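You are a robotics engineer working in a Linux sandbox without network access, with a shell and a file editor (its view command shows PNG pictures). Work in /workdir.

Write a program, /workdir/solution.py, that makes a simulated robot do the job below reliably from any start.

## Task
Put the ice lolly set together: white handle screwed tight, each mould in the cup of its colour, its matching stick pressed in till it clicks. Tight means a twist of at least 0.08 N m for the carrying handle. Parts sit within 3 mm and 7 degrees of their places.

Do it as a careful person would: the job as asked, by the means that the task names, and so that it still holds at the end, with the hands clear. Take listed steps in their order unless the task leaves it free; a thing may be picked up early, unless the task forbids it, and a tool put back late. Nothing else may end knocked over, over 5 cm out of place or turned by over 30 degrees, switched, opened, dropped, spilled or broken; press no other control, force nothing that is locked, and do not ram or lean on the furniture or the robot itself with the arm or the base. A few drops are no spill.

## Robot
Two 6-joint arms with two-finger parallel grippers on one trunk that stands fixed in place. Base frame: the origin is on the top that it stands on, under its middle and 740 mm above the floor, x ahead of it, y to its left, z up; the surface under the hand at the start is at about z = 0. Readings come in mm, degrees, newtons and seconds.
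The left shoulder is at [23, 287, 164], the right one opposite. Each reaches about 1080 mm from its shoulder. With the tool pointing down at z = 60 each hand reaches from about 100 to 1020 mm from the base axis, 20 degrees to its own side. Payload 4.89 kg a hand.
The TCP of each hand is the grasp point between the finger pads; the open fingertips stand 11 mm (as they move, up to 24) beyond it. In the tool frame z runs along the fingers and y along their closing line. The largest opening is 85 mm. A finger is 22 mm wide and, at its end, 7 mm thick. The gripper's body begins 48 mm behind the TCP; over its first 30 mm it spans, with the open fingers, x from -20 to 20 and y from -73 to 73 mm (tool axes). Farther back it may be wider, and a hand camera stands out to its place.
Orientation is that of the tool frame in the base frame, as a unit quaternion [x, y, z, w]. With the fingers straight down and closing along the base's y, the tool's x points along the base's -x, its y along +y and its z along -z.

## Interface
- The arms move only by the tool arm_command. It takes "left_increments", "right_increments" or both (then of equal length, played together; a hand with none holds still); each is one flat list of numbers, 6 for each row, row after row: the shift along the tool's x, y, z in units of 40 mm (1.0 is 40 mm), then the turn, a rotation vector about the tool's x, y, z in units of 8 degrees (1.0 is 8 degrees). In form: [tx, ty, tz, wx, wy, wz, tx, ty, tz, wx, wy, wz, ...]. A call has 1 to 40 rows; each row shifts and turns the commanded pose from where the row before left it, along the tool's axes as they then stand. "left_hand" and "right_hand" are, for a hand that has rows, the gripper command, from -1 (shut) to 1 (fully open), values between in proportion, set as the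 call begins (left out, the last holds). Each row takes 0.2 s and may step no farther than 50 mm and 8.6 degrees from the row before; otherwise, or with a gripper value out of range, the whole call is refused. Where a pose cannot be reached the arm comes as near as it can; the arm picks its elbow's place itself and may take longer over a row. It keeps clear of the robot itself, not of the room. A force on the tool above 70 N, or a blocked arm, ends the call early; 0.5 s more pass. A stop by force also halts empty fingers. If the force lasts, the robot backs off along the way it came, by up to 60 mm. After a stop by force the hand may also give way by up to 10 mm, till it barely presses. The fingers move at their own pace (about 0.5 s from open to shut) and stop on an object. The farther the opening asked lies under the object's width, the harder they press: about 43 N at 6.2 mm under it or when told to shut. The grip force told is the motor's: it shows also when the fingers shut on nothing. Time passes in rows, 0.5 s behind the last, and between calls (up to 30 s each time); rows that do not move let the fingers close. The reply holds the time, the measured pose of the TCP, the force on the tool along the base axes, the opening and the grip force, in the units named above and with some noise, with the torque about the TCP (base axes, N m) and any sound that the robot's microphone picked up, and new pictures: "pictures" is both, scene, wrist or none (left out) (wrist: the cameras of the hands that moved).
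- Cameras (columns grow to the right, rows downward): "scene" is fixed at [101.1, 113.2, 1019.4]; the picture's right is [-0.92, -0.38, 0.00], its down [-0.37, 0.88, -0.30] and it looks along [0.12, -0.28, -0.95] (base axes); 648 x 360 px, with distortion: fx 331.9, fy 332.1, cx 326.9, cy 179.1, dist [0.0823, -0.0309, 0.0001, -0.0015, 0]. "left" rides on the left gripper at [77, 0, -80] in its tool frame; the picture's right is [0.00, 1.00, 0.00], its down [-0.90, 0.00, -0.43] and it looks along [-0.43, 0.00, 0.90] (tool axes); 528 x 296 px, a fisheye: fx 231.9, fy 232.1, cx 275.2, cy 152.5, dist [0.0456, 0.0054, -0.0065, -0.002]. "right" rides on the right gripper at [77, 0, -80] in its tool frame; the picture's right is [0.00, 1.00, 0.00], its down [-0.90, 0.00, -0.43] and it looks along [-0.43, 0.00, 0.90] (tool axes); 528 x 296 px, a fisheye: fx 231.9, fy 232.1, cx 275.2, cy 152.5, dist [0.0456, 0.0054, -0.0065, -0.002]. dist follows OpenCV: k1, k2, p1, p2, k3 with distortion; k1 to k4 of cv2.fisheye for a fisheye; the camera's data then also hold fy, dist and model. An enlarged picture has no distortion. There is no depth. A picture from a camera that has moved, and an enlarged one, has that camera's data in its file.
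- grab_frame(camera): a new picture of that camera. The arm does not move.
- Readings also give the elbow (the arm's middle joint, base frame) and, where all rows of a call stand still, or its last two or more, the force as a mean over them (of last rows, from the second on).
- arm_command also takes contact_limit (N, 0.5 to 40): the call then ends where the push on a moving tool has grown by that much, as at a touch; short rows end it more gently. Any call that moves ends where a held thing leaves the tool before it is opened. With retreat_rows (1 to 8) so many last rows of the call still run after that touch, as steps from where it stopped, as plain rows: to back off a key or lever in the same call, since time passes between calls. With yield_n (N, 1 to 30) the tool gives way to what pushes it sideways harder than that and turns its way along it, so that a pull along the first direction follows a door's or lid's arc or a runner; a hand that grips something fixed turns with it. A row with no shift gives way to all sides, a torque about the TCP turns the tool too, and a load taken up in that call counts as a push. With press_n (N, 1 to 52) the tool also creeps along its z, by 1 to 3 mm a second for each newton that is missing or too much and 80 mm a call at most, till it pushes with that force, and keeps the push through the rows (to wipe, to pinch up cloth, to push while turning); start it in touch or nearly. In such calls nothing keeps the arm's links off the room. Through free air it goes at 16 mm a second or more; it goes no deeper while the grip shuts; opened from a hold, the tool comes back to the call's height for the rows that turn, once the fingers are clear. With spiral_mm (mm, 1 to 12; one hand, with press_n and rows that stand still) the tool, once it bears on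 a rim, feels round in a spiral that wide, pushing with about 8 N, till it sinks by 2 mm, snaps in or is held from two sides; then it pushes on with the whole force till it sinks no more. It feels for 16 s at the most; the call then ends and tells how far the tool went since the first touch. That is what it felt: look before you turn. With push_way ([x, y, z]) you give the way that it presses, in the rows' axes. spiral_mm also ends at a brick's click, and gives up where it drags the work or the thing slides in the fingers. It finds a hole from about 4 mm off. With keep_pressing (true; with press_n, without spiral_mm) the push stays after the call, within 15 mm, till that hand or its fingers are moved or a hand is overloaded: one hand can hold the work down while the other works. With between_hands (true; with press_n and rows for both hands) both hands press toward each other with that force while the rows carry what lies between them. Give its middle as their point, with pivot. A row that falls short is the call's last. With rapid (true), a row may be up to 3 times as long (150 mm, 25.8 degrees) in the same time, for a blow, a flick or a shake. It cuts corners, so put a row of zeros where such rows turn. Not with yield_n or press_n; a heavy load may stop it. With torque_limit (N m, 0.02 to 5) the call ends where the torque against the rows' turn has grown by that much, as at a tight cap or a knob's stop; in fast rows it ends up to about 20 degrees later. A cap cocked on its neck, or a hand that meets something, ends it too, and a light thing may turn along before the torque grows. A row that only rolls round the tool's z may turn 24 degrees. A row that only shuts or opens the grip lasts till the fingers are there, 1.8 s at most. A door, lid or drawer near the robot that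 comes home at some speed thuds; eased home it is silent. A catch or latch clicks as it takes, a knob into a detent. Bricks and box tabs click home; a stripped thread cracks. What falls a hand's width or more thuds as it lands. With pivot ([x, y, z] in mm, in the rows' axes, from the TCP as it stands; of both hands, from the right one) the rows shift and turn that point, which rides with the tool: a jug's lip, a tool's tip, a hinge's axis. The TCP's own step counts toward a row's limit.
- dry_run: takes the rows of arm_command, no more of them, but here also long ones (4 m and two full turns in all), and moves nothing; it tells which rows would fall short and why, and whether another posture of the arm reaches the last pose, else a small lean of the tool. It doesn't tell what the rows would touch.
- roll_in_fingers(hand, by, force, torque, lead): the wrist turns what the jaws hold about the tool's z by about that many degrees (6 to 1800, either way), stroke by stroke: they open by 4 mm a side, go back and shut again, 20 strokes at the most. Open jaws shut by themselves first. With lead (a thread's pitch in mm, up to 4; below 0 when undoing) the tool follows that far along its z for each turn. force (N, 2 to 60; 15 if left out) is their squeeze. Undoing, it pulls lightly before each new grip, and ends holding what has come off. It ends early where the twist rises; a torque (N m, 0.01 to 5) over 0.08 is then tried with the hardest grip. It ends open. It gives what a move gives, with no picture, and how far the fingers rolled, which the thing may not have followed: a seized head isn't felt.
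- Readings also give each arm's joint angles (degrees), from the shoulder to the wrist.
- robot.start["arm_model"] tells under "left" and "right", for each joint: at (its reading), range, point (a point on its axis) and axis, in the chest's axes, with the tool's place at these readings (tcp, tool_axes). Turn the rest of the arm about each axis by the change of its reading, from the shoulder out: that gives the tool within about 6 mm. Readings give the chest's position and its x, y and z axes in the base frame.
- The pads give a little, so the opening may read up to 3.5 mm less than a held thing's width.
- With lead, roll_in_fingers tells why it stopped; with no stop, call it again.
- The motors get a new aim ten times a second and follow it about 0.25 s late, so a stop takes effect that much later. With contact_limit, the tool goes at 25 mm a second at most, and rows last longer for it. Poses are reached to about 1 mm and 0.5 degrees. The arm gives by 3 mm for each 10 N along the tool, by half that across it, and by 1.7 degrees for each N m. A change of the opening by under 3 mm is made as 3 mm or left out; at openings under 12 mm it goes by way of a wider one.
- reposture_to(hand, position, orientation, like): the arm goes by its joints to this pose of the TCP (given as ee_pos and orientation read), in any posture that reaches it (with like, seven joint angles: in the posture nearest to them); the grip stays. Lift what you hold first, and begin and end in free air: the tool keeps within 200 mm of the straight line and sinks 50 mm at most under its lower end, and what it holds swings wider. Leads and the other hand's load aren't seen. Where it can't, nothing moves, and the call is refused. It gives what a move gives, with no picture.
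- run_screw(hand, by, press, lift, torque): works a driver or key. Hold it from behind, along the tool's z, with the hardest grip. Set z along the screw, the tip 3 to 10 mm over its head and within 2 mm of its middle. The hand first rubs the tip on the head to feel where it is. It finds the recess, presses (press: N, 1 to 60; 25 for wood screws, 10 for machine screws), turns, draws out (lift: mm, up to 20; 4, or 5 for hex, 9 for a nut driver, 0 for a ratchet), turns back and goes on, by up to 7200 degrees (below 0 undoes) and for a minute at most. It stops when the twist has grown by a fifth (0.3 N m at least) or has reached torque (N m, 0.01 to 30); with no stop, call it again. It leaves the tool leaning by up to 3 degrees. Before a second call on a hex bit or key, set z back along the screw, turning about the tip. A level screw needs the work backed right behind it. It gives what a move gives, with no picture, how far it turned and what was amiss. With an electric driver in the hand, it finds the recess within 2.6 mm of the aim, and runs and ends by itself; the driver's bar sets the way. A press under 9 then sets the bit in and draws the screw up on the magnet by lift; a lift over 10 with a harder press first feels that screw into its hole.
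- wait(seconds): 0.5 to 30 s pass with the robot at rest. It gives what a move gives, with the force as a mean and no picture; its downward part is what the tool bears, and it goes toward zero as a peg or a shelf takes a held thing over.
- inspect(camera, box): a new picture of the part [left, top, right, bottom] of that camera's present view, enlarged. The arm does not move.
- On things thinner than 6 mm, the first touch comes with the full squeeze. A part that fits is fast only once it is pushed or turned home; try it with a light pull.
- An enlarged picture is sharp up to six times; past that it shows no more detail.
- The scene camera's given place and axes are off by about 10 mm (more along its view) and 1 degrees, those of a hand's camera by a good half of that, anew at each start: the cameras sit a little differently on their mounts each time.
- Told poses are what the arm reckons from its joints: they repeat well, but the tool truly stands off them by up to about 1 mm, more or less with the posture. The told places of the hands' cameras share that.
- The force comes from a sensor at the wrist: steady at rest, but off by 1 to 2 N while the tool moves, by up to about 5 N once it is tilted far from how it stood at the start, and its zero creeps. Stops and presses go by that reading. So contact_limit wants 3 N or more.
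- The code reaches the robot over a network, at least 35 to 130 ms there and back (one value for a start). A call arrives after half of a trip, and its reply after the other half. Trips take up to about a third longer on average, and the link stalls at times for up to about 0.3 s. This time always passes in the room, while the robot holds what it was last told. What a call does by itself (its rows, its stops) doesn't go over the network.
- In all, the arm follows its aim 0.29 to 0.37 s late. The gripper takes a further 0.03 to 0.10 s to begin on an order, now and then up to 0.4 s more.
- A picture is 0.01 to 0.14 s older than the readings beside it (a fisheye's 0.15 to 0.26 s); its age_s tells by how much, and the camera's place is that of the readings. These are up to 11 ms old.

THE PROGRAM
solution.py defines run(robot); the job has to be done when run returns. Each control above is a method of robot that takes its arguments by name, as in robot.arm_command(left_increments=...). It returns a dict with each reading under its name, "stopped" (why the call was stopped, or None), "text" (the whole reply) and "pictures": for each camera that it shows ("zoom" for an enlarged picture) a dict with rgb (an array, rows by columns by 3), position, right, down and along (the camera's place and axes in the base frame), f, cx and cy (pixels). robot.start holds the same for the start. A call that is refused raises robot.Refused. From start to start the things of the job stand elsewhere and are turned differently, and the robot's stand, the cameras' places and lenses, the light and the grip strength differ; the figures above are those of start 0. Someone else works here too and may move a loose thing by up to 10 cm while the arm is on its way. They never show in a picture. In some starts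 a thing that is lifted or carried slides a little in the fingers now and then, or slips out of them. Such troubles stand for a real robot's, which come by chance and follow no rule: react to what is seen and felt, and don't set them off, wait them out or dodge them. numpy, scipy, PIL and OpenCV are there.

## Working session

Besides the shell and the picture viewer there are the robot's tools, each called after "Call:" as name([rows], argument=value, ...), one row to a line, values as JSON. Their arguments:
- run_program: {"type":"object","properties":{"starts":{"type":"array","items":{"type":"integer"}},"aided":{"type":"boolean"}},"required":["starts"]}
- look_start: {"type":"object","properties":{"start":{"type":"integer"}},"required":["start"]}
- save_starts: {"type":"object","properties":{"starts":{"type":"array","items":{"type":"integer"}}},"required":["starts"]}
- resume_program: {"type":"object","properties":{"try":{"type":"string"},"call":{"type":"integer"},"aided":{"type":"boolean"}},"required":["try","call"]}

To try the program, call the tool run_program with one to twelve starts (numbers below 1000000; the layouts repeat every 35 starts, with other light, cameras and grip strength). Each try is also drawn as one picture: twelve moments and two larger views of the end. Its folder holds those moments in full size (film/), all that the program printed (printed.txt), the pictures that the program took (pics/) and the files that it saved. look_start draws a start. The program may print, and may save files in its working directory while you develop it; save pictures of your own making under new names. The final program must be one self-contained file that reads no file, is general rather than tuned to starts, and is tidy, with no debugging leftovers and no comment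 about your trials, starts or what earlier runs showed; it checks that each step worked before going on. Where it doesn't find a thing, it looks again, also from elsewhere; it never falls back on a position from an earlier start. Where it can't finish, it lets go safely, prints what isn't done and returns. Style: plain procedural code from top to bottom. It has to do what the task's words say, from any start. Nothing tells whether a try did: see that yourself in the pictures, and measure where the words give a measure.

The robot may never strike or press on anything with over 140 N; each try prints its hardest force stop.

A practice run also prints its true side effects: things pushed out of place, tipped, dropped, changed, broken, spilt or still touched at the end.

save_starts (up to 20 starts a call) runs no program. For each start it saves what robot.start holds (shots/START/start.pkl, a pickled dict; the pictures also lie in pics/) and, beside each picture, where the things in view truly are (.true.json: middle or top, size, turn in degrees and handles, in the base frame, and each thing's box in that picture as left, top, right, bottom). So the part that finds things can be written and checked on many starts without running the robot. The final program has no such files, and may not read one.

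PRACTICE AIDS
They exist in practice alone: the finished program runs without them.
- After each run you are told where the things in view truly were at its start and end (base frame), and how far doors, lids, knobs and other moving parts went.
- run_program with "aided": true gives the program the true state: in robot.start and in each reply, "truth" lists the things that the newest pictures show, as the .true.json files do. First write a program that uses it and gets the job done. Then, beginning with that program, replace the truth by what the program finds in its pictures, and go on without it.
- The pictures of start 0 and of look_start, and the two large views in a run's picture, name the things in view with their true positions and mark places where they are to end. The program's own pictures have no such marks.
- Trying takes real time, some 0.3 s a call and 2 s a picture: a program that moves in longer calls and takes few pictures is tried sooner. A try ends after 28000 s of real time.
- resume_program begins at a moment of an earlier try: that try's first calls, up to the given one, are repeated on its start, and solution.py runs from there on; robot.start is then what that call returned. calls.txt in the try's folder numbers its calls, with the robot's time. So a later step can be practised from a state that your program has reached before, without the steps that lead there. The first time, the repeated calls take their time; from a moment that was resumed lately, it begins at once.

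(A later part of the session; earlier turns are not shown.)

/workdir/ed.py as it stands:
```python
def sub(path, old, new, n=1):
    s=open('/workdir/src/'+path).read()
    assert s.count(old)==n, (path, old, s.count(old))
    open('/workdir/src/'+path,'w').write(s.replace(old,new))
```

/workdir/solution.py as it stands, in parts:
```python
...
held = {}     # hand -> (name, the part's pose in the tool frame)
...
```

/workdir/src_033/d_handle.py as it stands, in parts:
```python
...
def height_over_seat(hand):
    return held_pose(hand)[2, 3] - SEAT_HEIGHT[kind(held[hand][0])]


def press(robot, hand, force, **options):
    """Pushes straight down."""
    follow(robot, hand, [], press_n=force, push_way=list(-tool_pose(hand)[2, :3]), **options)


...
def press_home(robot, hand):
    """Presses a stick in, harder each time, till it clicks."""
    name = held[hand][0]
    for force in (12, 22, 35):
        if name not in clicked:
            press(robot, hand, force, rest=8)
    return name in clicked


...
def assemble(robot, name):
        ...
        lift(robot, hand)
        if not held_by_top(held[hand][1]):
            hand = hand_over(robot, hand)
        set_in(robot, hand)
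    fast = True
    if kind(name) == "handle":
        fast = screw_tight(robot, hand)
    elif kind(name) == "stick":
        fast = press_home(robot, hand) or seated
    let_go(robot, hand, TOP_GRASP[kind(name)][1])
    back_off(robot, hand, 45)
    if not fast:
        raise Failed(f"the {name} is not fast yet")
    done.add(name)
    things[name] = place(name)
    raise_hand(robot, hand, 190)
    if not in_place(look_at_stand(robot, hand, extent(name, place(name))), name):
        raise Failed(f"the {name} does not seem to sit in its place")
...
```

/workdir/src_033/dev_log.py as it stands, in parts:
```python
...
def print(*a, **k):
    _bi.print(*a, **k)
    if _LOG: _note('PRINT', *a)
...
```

```bash
cd /workdir && cat src/c_survey.py; grep -n "def support" -A32 src/b_fit.py; grep -n "^def fit" -A48 src/b_fit.py
```

```text
# ---------------------------------------------------------------- looking round

PARK = {"left": shift(380, 340, 340) @ turn(y=180), "right": shift(400, -320, 340) @ turn(y=180)}
# Camera place, the point it looks at, and the way the fingers point from it.
SURVEY = {"left": [((330, 270, 440), (290, 210, 0), 0), ((400, 90, 400), (330, 20, 0), -90),
                   ((130, 90, 400), (200, 60, 0), 75), ((210, -110, 320), (250, -100, 0), -20)],
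          "right": [((350, -330, 440), (320, -300, 0), 0), ((420, -150, 400), (330, -160, 0), 90),
                    ((150, -150, 400), (220, -170, 0), -75), ((230, 10, 320), (260, -10, 0), 20)]}


def park(robot, hand):
    if np.linalg.norm(tool_pose(hand)[:3, 3] - PARK[hand][:3, 3]) > 10:
        travel(robot, hand, PARK[hand])


def tour(robot, hand, viewpoints, subject=None):
    """Pictures from those of the viewpoints that the camera can get to: wide ones, or close ones of a thing."""
    views = []
    park(robot, OTHER[hand])
    for eye, target, heading in viewpoints:
        goal = frame(eye, np.subtract(target, eye), turn(z=heading)[:3, 1]) @ inv(cameras[hand]["on tool"])
        if rate(hand, [[goal]], now[hand + "_width"], held.get(hand))[0] > 10 and find_way(hand, goal):
            travel(robot, hand, goal, rest=2)
            view = close_view(robot, hand, extent(subject, things[subject])) if subject else wide_view(robot, hand)
            views.append(view)
    return views


def move_stand(pose):
    things["stand"] = pose
    things.update({name: place(name) for name in done})


def in_place(views, name):
    """Whether a part that has been set in is seen there."""
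    return support(views, name, fit(views, name, place(name), (1,) * 6, reaches=(3, 2, 1))) > 0.25


def look_round(robot, spread=0):
    """Wide views of the table by both cameras; with a spread (mm), from other places than usual."""
    views = []
    for hand in sorted(HANDS, key=lambda hand: -np.linalg.norm(tool_pose(hand)[:3, 3] - PARK[hand][:3, 3])):
        aside = DICE.normal(0, [spread, spread, 0], (len(SURVEY[hand]), 3))
        views += tour(robot, hand, [(eye + off, target + 1.5 * off, heading)
                                    for (eye, target, heading), off in zip(SURVEY[hand], aside)])
    if len(views) < 2:
        raise Failed("the cameras cannot get over the table")
    return views


def look_under_holder(robot):
    """Wide views into the two open sides of the stick holder."""
    if "holder" not in things:
        return []
    middle, yaw = things["holder"][:3, 3], step_between(np.eye(4), things["holder"])[1][2]
    viewpoints = [(middle + turn(z=heading)[:3, :3] @ [-210, 0, 190], middle, heading)
                  for heading in yaw + np.array([-30, 0, 30, 150, 180, 210])]
    return tour(robot, "left" if middle[1] > 0 else "right", viewpoints)


def first_survey(robot):
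    """Finds the furniture and the stand, and tunes both cameras on the stand.  Gives the wide views."""
    views = look_round(robot, 40 * (setbacks["survey"] > 0))
    for hand in {view["hand"] for view in views}:
        cameras[hand]["mount"] = np.eye(4)
        balance_colours(hand, [view for view in views if view["hand"] == hand])
    things["stand"] = scan_for_stand(views)
    calibrate(views)
    if support(views, "stand", things["stand"]) < 0.5:
        del things["stand"]
        raise Failed("the stand is not to be seen")
    find_furniture(views)
    middle = things["stand"][:3, 3]
    near = [(middle + turn(z=heading)[:3, :3] @ [-60, 0, 250], middle, heading) for heading in (-60, 60)]
    close = [view for hand in (views[-1]["hand"], views[0]["hand"]) for view in tour(robot, hand, near, "stand")]
    calibrate(views + close)
    return views


def survey(robot):
    """Looks over the whole table, checks the parts that are in place, and finds the others."""
    if "stand" not in things:
        views = first_survey(robot)
    else:
        views = look_round(robot)
        poses = [fit(views, "stand", pose, ON_TABLE) for pose in (things["stand"], scan_for_stand(views))]
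        move_stand(max(poses, key=lambda pose: support(views, "stand", pose)))
        find_furniture(views)
    for name in sorted(done, reverse=True):
        covered = kind(name) == "mould" and name.replace("mould", "stick") in done
        if not covered and not in_place(views, name):
            done.remove(name)
            setbacks[name] += 1
    last_seen = {name: things.pop(name, None) for name in PARTS if name not in done and name not in in_hands()}
    for spread, enough in ((0, 0.55), (60, 0.48), (90, 0.42)):
        missing = [name for name in last_seen if name not in things]
        if spread and any(setbacks[name] < PATIENCE for name in missing):
            views = views[:8] + look_round(robot, spread) + look_under_holder(robot)
        for name in missing:
            pose = search(views, name, last_seen[name], enough)
            if pose is not None:
                things[name] = pose
136:def support(views, name, pose):
137-    """The share of the outline that lies on edges of the right colour; where it seems hidden, it counts for less."""
138-    found = np.vstack([edges(view, name, pose, 1.0) for view in views])
139-    hits = np.nan_to_num(1 - np.minimum(np.abs(found[:, 6]) / (1.5 + 1.2 * found[:, 7]), 1) ** 2)
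140-    return hits.sum() / (np.where((hits > 0) | (found[:, 8] > 0), 1, 0.4).sum() + 10)
141-
142-
143-def calibrate(views):
144-    """Fits the stand's place and how both cameras truly sit on their hands, together."""
145-    stiffness = np.diag(1 / np.array([99, 99, 1e-3, 1e-3, 1e-3, 99] + [5, 5, 5, 0.7, 0.7, 0.7] * 2))
146-    moved = np.zeros(18)
147-    for reach in (12, 12, 9, 9, 6, 6, 4, 4, 3, 2, 2, 1.5, 1, 1, 1):
148-        matrices, targets = [stiffness], [-stiffness @ moved]
149-        for view in views:
150-            found = edges(view, "stand", things["stand"], reach)
151-            by_stand, target = equations(found, reach, things["stand"])
152-            by_camera = -equations(found, reach, camera_pose(view))[0]
153-            matrices.append(np.hstack([by_stand] + [by_camera * (hand == view["hand"]) for hand in HANDS]))
154-            targets.append(target)
155-        step = np.linalg.lstsq(np.vstack(matrices), np.concatenate(targets), rcond=None)[0]
156-        moved += step
157-        stand, *mounts = [shift(*part[:3]) @ turn(*part[3:]) for part in step.reshape(3, 6)]
158-        things["stand"] = things["stand"] @ stand
159-        for hand, mount in zip(HANDS, mounts):
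160-            cameras[hand]["mount"] = cameras[hand]["mount"] @ mount
122:def fit(views, name, pose, freedom, axes=np.eye(4), reaches=(8, 8, 5, 5, 3, 3, 2, 1.5, 1, 1)):
123-    """Moves a pose till the thing's outline lies on its edges in all views.  freedom says how far (mm, degrees) it may
124-    be off along and about the axes."""
125-    stiffness = np.diag(1 / np.array(freedom, float))
126-    moved = np.zeros(6)
127-    for reach in reaches:
128-        centre = shift(*pose[:3, 3] - axes[:3, 3]) @ axes
129-        matrix, target = equations(np.vstack([edges(view, name, pose, reach) for view in views]), reach, centre)
130-        step = np.linalg.lstsq(np.vstack([matrix, stiffness]), np.r_[target, -stiffness @ moved], rcond=None)[0]
131-        pose = centre @ shift(*step[:3]) @ turn(*step[3:]) @ inv(centre) @ pose
132-        moved += step
133-    return pose
134-
135-
136-def support(views, name, pose):
137-    """The share of the outline that lies on edges of the right colour; where it seems hidden, it counts for less."""
138-    found = np.vstack([edges(view, name, pose, 1.0) for view in views])
139-    hits = np.nan_to_num(1 - np.minimum(np.abs(found[:, 6]) / (1.5 + 1.2 * found[:, 7]), 1) ** 2)
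140-    return hits.sum() / (np.where((hits > 0) | (found[:, 8] > 0), 1, 0.4).sum() + 10)
141-
142-
143-def calibrate(views):
144-    """Fits the stand's place and how both cameras truly sit on their hands, together."""
145-    stiffness = np.diag(1 / np.array([99, 99, 1e-3, 1e-3, 1e-3, 99] + [5, 5, 5, 0.7, 0.7, 0.7] * 2))
146-    moved = np.zeros(18)
147-    for reach in (12, 12, 9, 9, 6, 6, 4, 4, 3, 2, 2, 1.5, 1, 1, 1):
148-        matrices, targets = [stiffness], [-stiffness @ moved]
149-        for view in views:
150-            found = edges(view, "stand", things["stand"], reach)
151-            by_stand, target = equations(found, reach, things["stand"])
152-            by_camera = -equations(found, reach, camera_pose(view))[0]
153-            matrices.append(np.hstack([by_stand] + [by_camera * (hand == view["hand"]) for hand in HANDS]))
154-            targets.append(target)
155-        step = np.linalg.lstsq(np.vstack(matrices), np.concatenate(targets), rcond=None)[0]
156-        moved += step
157-        stand, *mounts = [shift(*part[:3]) @ turn(*part[3:]) for part in step.reshape(3, 6)]
158-        things["stand"] = things["stand"] @ stand
159-        for hand, mount in zip(HANDS, mounts):
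160-            cameras[hand]["mount"] = cameras[hand]["mount"] @ mount
```

```bash
cd /workdir && for s in 256 255 247; do echo == $s; awk '{t=$2; printf "%s:%s%.1f ", $1, ($4=="arm_command"?"":substr($4,1,1)), t-p; p=t} NR==110{exit}' runs/033_start$s/calls.txt | cut -c250-; echo; done; ls runs/022_start208; cat lg.py
```

```text
== 256
1 36:2.5 37:1.6 38:1.3 39:1.3 40:3.6 41:4.6 42:3.3 43:1.7 44:i0.2 45:1.1 46:2.8 47:1.7 48:1.6 49:1.5 50:4.1 51:i0.1 52:3.8 53:i0.1 54:1.8 55:i0.1 56:1.3 57:1.1 58:1.9 59:4.7 60:2.4 61:1.0 62:3.1 63:1.6 64:1.5 65:1.0 66:2.0 67:1.8 68:8.7 69:2.0 70:0.9 71:3.4 72:1.7 73:1.6 74:0.9 75:2.0 76:1.6 77:8.8 78:1.9 79:1.0 80:3.4 81:1.5 82:1.6 83:0.9 84:2.0 85:1.7 86:8.6 87:1.5 88:1.0 89:3.1 90:1.6 91:1.6 92:0.9 93:2.0 94:1.6 95:1.9 96:2.1 97:1.3 98:1.2 99:i0.1 100:d1.5 101:1.4 102:6.9 103:1.8 104:i0.1 105:1.0 106:2.7 107:1.6 108:1.2 109:1.6 110:i0.1 

== 255
0 36:2.5 37:1.9 38:1.2 39:1.1 40:2.9 41:3.0 42:5.4 43:1.7 44:i0.1 45:0.9 46:2.5 47:1.5 48:1.5 49:1.5 50:3.6 51:i0.0 52:3.7 53:i0.0 54:1.8 55:i0.0 56:1.2 57:1.1 58:1.9 59:4.7 60:1.9 61:0.9 62:1.5 63:1.5 64:1.5 65:0.9 66:1.9 67:1.5 68:8.7 69:2.3 70:0.9 71:3.3 72:1.5 73:1.5 74:0.9 75:1.9 76:1.5 77:8.7 78:1.9 79:0.9 80:3.3 81:1.5 82:1.5 83:0.9 84:1.9 85:1.7 86:9.4 87:1.5 88:0.9 89:2.9 90:1.5 91:1.5 92:0.9 93:1.9 94:1.5 95:1.9 96:2.3 97:1.3 98:1.1 99:i0.1 100:7.8 101:d0.2 102:1.5 103:3.1 104:1.7 105:i0.1 106:0.9 107:2.7 108:1.5 109:0.9 110:1.5 

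== 247
0 36:2.5 37:1.6 38:1.2 39:1.4 40:2.9 41:5.1 42:6.3 43:1.7 44:i0.1 45:1.0 46:2.6 47:1.8 48:1.5 49:1.6 50:3.8 51:i0.1 52:6.5 53:i0.2 54:1.8 55:i0.1 56:1.2 57:1.1 58:1.9 59:4.8 60:1.9 61:1.0 62:3.1 63:1.6 64:1.6 65:0.9 66:2.0 67:1.8 68:8.7 69:2.2 70:1.0 71:3.3 72:2.2 73:1.6 74:1.0 75:1.9 76:2.2 77:8.8 78:2.0 79:0.9 80:3.4 81:1.6 82:1.5 83:1.0 84:1.9 85:1.6 86:7.7 87:1.6 88:1.0 89:2.9 90:1.6 91:1.5 92:1.0 93:2.0 94:1.5 95:2.0 96:1.9 97:2.0 98:1.4 99:1.1 100:i0.1 101:7.6 102:d0.2 103:1.6 104:2.4 105:1.7 106:i0.1 107:1.0 108:2.8 109:1.6 110:1.1 

calls.txt
film
film.png
log.txt
pics
printed.txt
solution.py
start.pkl
views.pkl
import sys,re
# lg.py run from to   (line numbers) compact view
L=open(f'/workdir/runs/{sys.argv[1]}/log.txt').read().split('\n')
if len(sys.argv)==2:
    for i,l in enumerate(L):
        if '=====' in l or 'PRINT' in l or 'Error' in l: print(i,l[:120])
else:
    for l in L[int(sys.argv[2]):int(sys.argv[3])]:
        if re.search(r'travel<|wide_view|close_view',l) and 'STOP' not in l and 'heard' not in l: continue
        if '# search' in l and len(sys.argv)<5: continue
        l=re.sub(r"\{'(left|right)_increments': (\d+),? ?",r'{\2 ',l); l=l.replace("'",'').replace('<assemble','').replace('contact_limit','cl').replace('look_in_hand','lih')
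        l=re.sub(r'STOP stopped in row (\d+) \(\w+ hand\): (.{0,28}).*?(\[.*)?$',lambda m:f"STOP{m[1]} {m[2]} "+' '.join(re.findall(r'heard[^\],]*',m[0])),l)
        l=re.sub(r'^(\d+) \d+ ',r'\1 ',l)
        if len(sys.argv)<6: l=re.sub(r' T\[[^\]]*\]','',l); l=re.sub(r' j6=\S+','',l)
        print(l[:260])
```

```bash
cd /workdir && cat > probe_b.py <<'EOF'
import numpy as np
def show(tag, r):
    print('---', tag, [l for l in r['text'].split('\n') if not l.startswith(('right_', 'chest', 'head', 'left joints', 'left_elbow', 'left_joint', 'left_grip', 'left_wi'))])
def look(robot):
    r = robot.grab_frame(camera='left')
    print([(t['centre'], t['tilt']) for t in r['truth'] if 'orange' in t['name']][:2])
def run(robot):
    show('press', robot.arm_command(left_increments=[0.0] * 48, press_n=12)); look(robot)
    show('spiral', robot.arm_command(left_increments=[0.0] * 48, press_n=20, spiral_mm=5)); look(robot)
EOF
cp probe_b.py solution.py
```

```text
(no output)
```

Call:
resume_program(try="033_start257", call=445, aided=true)

```text
start 257: the program ran to its end; ended at 871 s after 4 calls; force stops 0; side effects: il stick orange is still touched; picture: runs/035_start257/film.png
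truly, at the start (base frame, mm): lolly stand middle [232.0, -6.0, 19.0], turned -89.0 degrees; yellow lolly mould middle [249.0, 311.0, 41.0], turned 64.0 degrees; green lolly mould middle [278.0, 155.0, 41.0], turned -35.0 degrees; orange lolly mould middle [80.0, 195.0, 41.0], turned 45.0 degrees; pink lolly mould middle [346.0, 200.0, 41.0], turned 125.0 degrees; blue lolly mould middle [182.0, 224.0, 41.0], turned -23.0 degrees; purple lolly mould middle [426.0, 290.0, 41.0], turned 6.0 degrees; carrying handle middle [383.0, -58.0, 16.0], turned -89.0 degrees; yellow lolly stick middle [70.0, -187.0, 24.0], turned -135.0 degrees; green lolly stick middle [404.0, -276.0, 24.0], turned -165.0 degrees; orange lolly stick middle [91.0, -263.0, 24.0], turned 120.0 degrees; pink lolly stick middle [271.0, -342.0, 24.0], turned -61.0 degrees; purple lolly stick middle [188.0, -164.0, 57.0], turned -90.0 degrees; leaflet middle [553.0, -32.0, 133.0], turned -88.0 degrees; small lemon half middle [300.0, 410.0, 18.0], turned -90.0 degrees; stick holder middle [260.0, -200.0, 31.0], turned -90.0 degrees
truly, at the end (base frame, mm): lolly stand middle [232.0, -7.0, 19.0], turned -89.0 degrees; yellow lolly mould middle [233.0, -66.0, 49.0], turned -165.0 degrees; green lolly mould middle [285.0, -36.0, 49.0], turned -161.0 degrees; orange lolly mould middle [283.0, 24.0, 49.0], turned 7.0 degrees; pink lolly mould middle [231.0, 53.0, 49.0], turned 113.0 degrees; blue lolly mould middle [179.0, 22.0, 49.0], turned 38.0 degrees; purple lolly mould middle [181.0, -38.0, 49.0], turned 111.0 degrees; carrying handle middle [232.0, -7.0, 86.0], turned -179.0 degrees; yellow lolly stick middle [233.0, -66.0, 85.0], turned 91.0 degrees; green lolly stick middle [285.0, -36.0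, 85.0], turned 91.0 degrees; orange lolly stick middle [283.0, 23.0, 85.0], turned 91.0 degrees; pink lolly stick middle [231.0, 53.0, 85.0], turned -89.0 degrees; blue lolly stick middle [179.0, 22.0, 85.0], turned -89.0 degrees; purple lolly stick middle [181.0, -38.0, 85.0], turned 91.0 degrees; stick holder middle [260.0, -200.0, 31.0], turned -90.0 degrees; leaflet middle [553.0, -32.0, 133.0], turned -88.0 degrees
--- press ['t: 858.5', 'left_ee_pos: [286.1, 22.2, 127.2]', 'left_orientation: [1.0, 0.006, 0.017, 0.001]', 'left_wrist_force: [0.7, -1.0, 12.5]', 'left_mean force: [0.8, -0.93, 10.61]', 'left_ft_torque: [-0.11, -0.13, 0.02]']
[([284.0, 24.0, 49.0], 1), ([288.0, 22.0, 90.0], 2)]
--- spiral ['t: 870.5', 'left_ee_pos: [282.0, 22.0, 122.2]', 'left_orientation: [1.0, 0.005, -0.002, -0.011]', 'left_wrist_force: [-0.2, -0.3, 2.3]', 'left_mean force: [1.18, -0.37, 7.72]', 'left_ft_torque: [0.07, 0.0, 0.04]', 'the left tool went since the first touch: [-4.1, -0.3, -4.9]', 'heard: snap', 'stopped in row 8 (left hand): it sank and bears again, or is held from two sides; the commanded pose is now the measured one']
[([283.0, 24.0, 49.0], 1), ([283.0, 23.0, 85.0], 1)]
```

```bash
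cd /workdir && cp solution_033.py solution.py; cat runs/035_start257/printed.txt
```

```text
--- press ['t: 858.5', 'left_ee_pos: [286.1, 22.2, 127.2]', 'left_orientation: [1.0, 0.006, 0.017, 0.001]', 'left_wrist_force: [0.7, -1.0, 12.5]', 'left_mean force: [0.8, -0.93, 10.61]', 'left_ft_torque: [-0.11, -0.13, 0.02]']
[([284.0, 24.0, 49.0], 1), ([288.0, 22.0, 90.0], 2)]
--- spiral ['t: 870.5', 'left_ee_pos: [282.0, 22.0, 122.2]', 'left_orientation: [1.0, 0.005, -0.002, -0.011]', 'left_wrist_force: [-0.2, -0.3, 2.3]', 'left_mean force: [1.18, -0.37, 7.72]', 'left_ft_torque: [0.07, 0.0, 0.04]', 'the left tool went since the first touch: [-4.1, -0.3, -4.9]', 'heard: snap', 'stopped in row 8 (left hand): it sank and bears again, or is held from two sides; the commanded pose is now the measured one']
[([283.0, 24.0, 49.0], 1), ([283.0, 23.0, 85.0], 1)]
```

```bash
cd /workdir && cat src/b_find.py | sed -n 1,400p | grep -n -E "^def |^[A-Z_]+ =" ; sed -n '/^def search/,/^def zzz/p' src/b_find.py; sed -n '/^def at_rest/,/^$/p' src/b_*.py; cat ed.py; cat build.sh
```

```text
6:RESTS = {"mould": [(0, 41), (88, 16.5), (180, 41)], "stick": [(108.5, 23.5), (0, 57)], "handle": [(91, 16), (0, 60)]}
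9:def evidence(views, colour, points):
21:def scan(views, pattern, yaws):
38:def scan_for_stand(views):
43:def find_furniture(views):
62:def behind_leaflet(points):
68:def blobs(views, colour):
82:def match(views, name, pose, offsets):
98:def guesses(views, name, seed, attitudes):
111:def at_rest(name, pose):
120:def settle(views, name, pose):
129:def search(views, name, last_seen, enough):
def search(views, name, last_seen, enough):
    """A part's pose, or None if none has enough support: where it was last seen, else resting anywhere on the table,
    else in any attitude."""
    found, best = (None, 0) if last_seen is None else settle(views, name, last_seen)
    if best > 0.65:
        return found
    seeds = blobs(views, name.split()[0])
    for attitudes in (RESTS[kind(name)], [(tilt, None) for tilt in range(0, 181, 20)]):
        for seed in seeds:
            for score, rough in guesses(views, name, seed, attitudes):
                pose, share = settle(views, name, rough) if score > 0.3 else (None, 0)
                if share > best:
                    found, best = pose, share
            if best > 0.75:
                break
        if best > 0.6:
            break
    return found if best > enough else None
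def at_rest(name, pose):
    """The pose in which a part rests on the table nearly as given, or None."""
    for tilt, height in RESTS[kind(name)]:
        if abs(angle(pose[:3, 2], UP) - tilt) < 8 and abs(pose[2, 3] - height) < 5:
            axis = (turn(z=np.degrees(np.arctan2(pose[1, 2], pose[0, 2]))) @ turn(y=tilt))[:3, 2]
            return frame([*pose[:2, 3], height], axis, pose[:3, 0])
    return None

def sub(path, old, new, n=1):
    s=open('/workdir/src/'+path).read()
    assert s.count(old)==n, (path, old, s.count(old))
    open('/workdir/src/'+path,'w').write(s.replace(old,new))
#!/bin/bash
# build.sh [dev]
cd /workdir
cat src/a_motion.py src/b_camera.py src/b_fit.py src/b_find.py src/c_survey.py src/c_grasp.py src/d_handle.py > solution.py
if [ "$1" = dev ]; then cat src/dev_truth.py src/dev_log.py >> solution.py; fi
python3 -m pyflakes solution.py 2>/dev/null; python3 -c "import ast;ast.parse(open('solution.py').read())"; wc -l solution.py
```

```bash
cd /workdir && python - <<'EOF'
from ed import sub
sub('d_handle.py', '''    """Presses a stick in, harder each time, till it clicks."""
    name = held[hand][0]
    for force in (12, 22, 35):
        if name not in clicked:
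            press(robot, hand, force, rest=8)
    return name in clicked
''', '''    """Presses a stick in till it clicks: straight down, then feeling round in case it bears on the rim, then harder."""
    name = held[hand][0]
    for force, options in ((12, {}), (20, {"spiral_mm": 5}), (35, {})):
        if name not in clicked:
            press(robot, hand, force, rest=8, **options)
    return name in clicked
''')
sub('d_handle.py', '''        fast = press_home(robot, hand) or seated
''', '''        fast = press_home(robot, hand) or (seated and height_over_seat(hand) < 3.5)   # it may have clicked before
''')
EOF
./build.sh && diff solution.py solution_033.py; awk 'length>120' solution.py | wc -l; cp solution.py solution_036.py; rm -rf src_036; cp -r src src_036
```

```text
1541 solution.py
1412c1412
<     """Presses a stick in till it clicks: straight down, then feeling round in case it bears on the rim, then harder."""
---
>     """Presses a stick in, harder each time, till it clicks."""
1414c1414
<     for force, options in ((12, {}), (20, {"spiral_mm": 5}), (35, {})):
---
>     for force in (12, 22, 35):
1416c1416
<             press(robot, hand, force, rest=8, **options)
---
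>             press(robot, hand, force, rest=8)
1481c1481
<         fast = press_home(robot, hand) or (seated and height_over_seat(hand) < 3.5)   # it may have clicked before
---
>         fast = press_home(robot, hand) or seated
0
```

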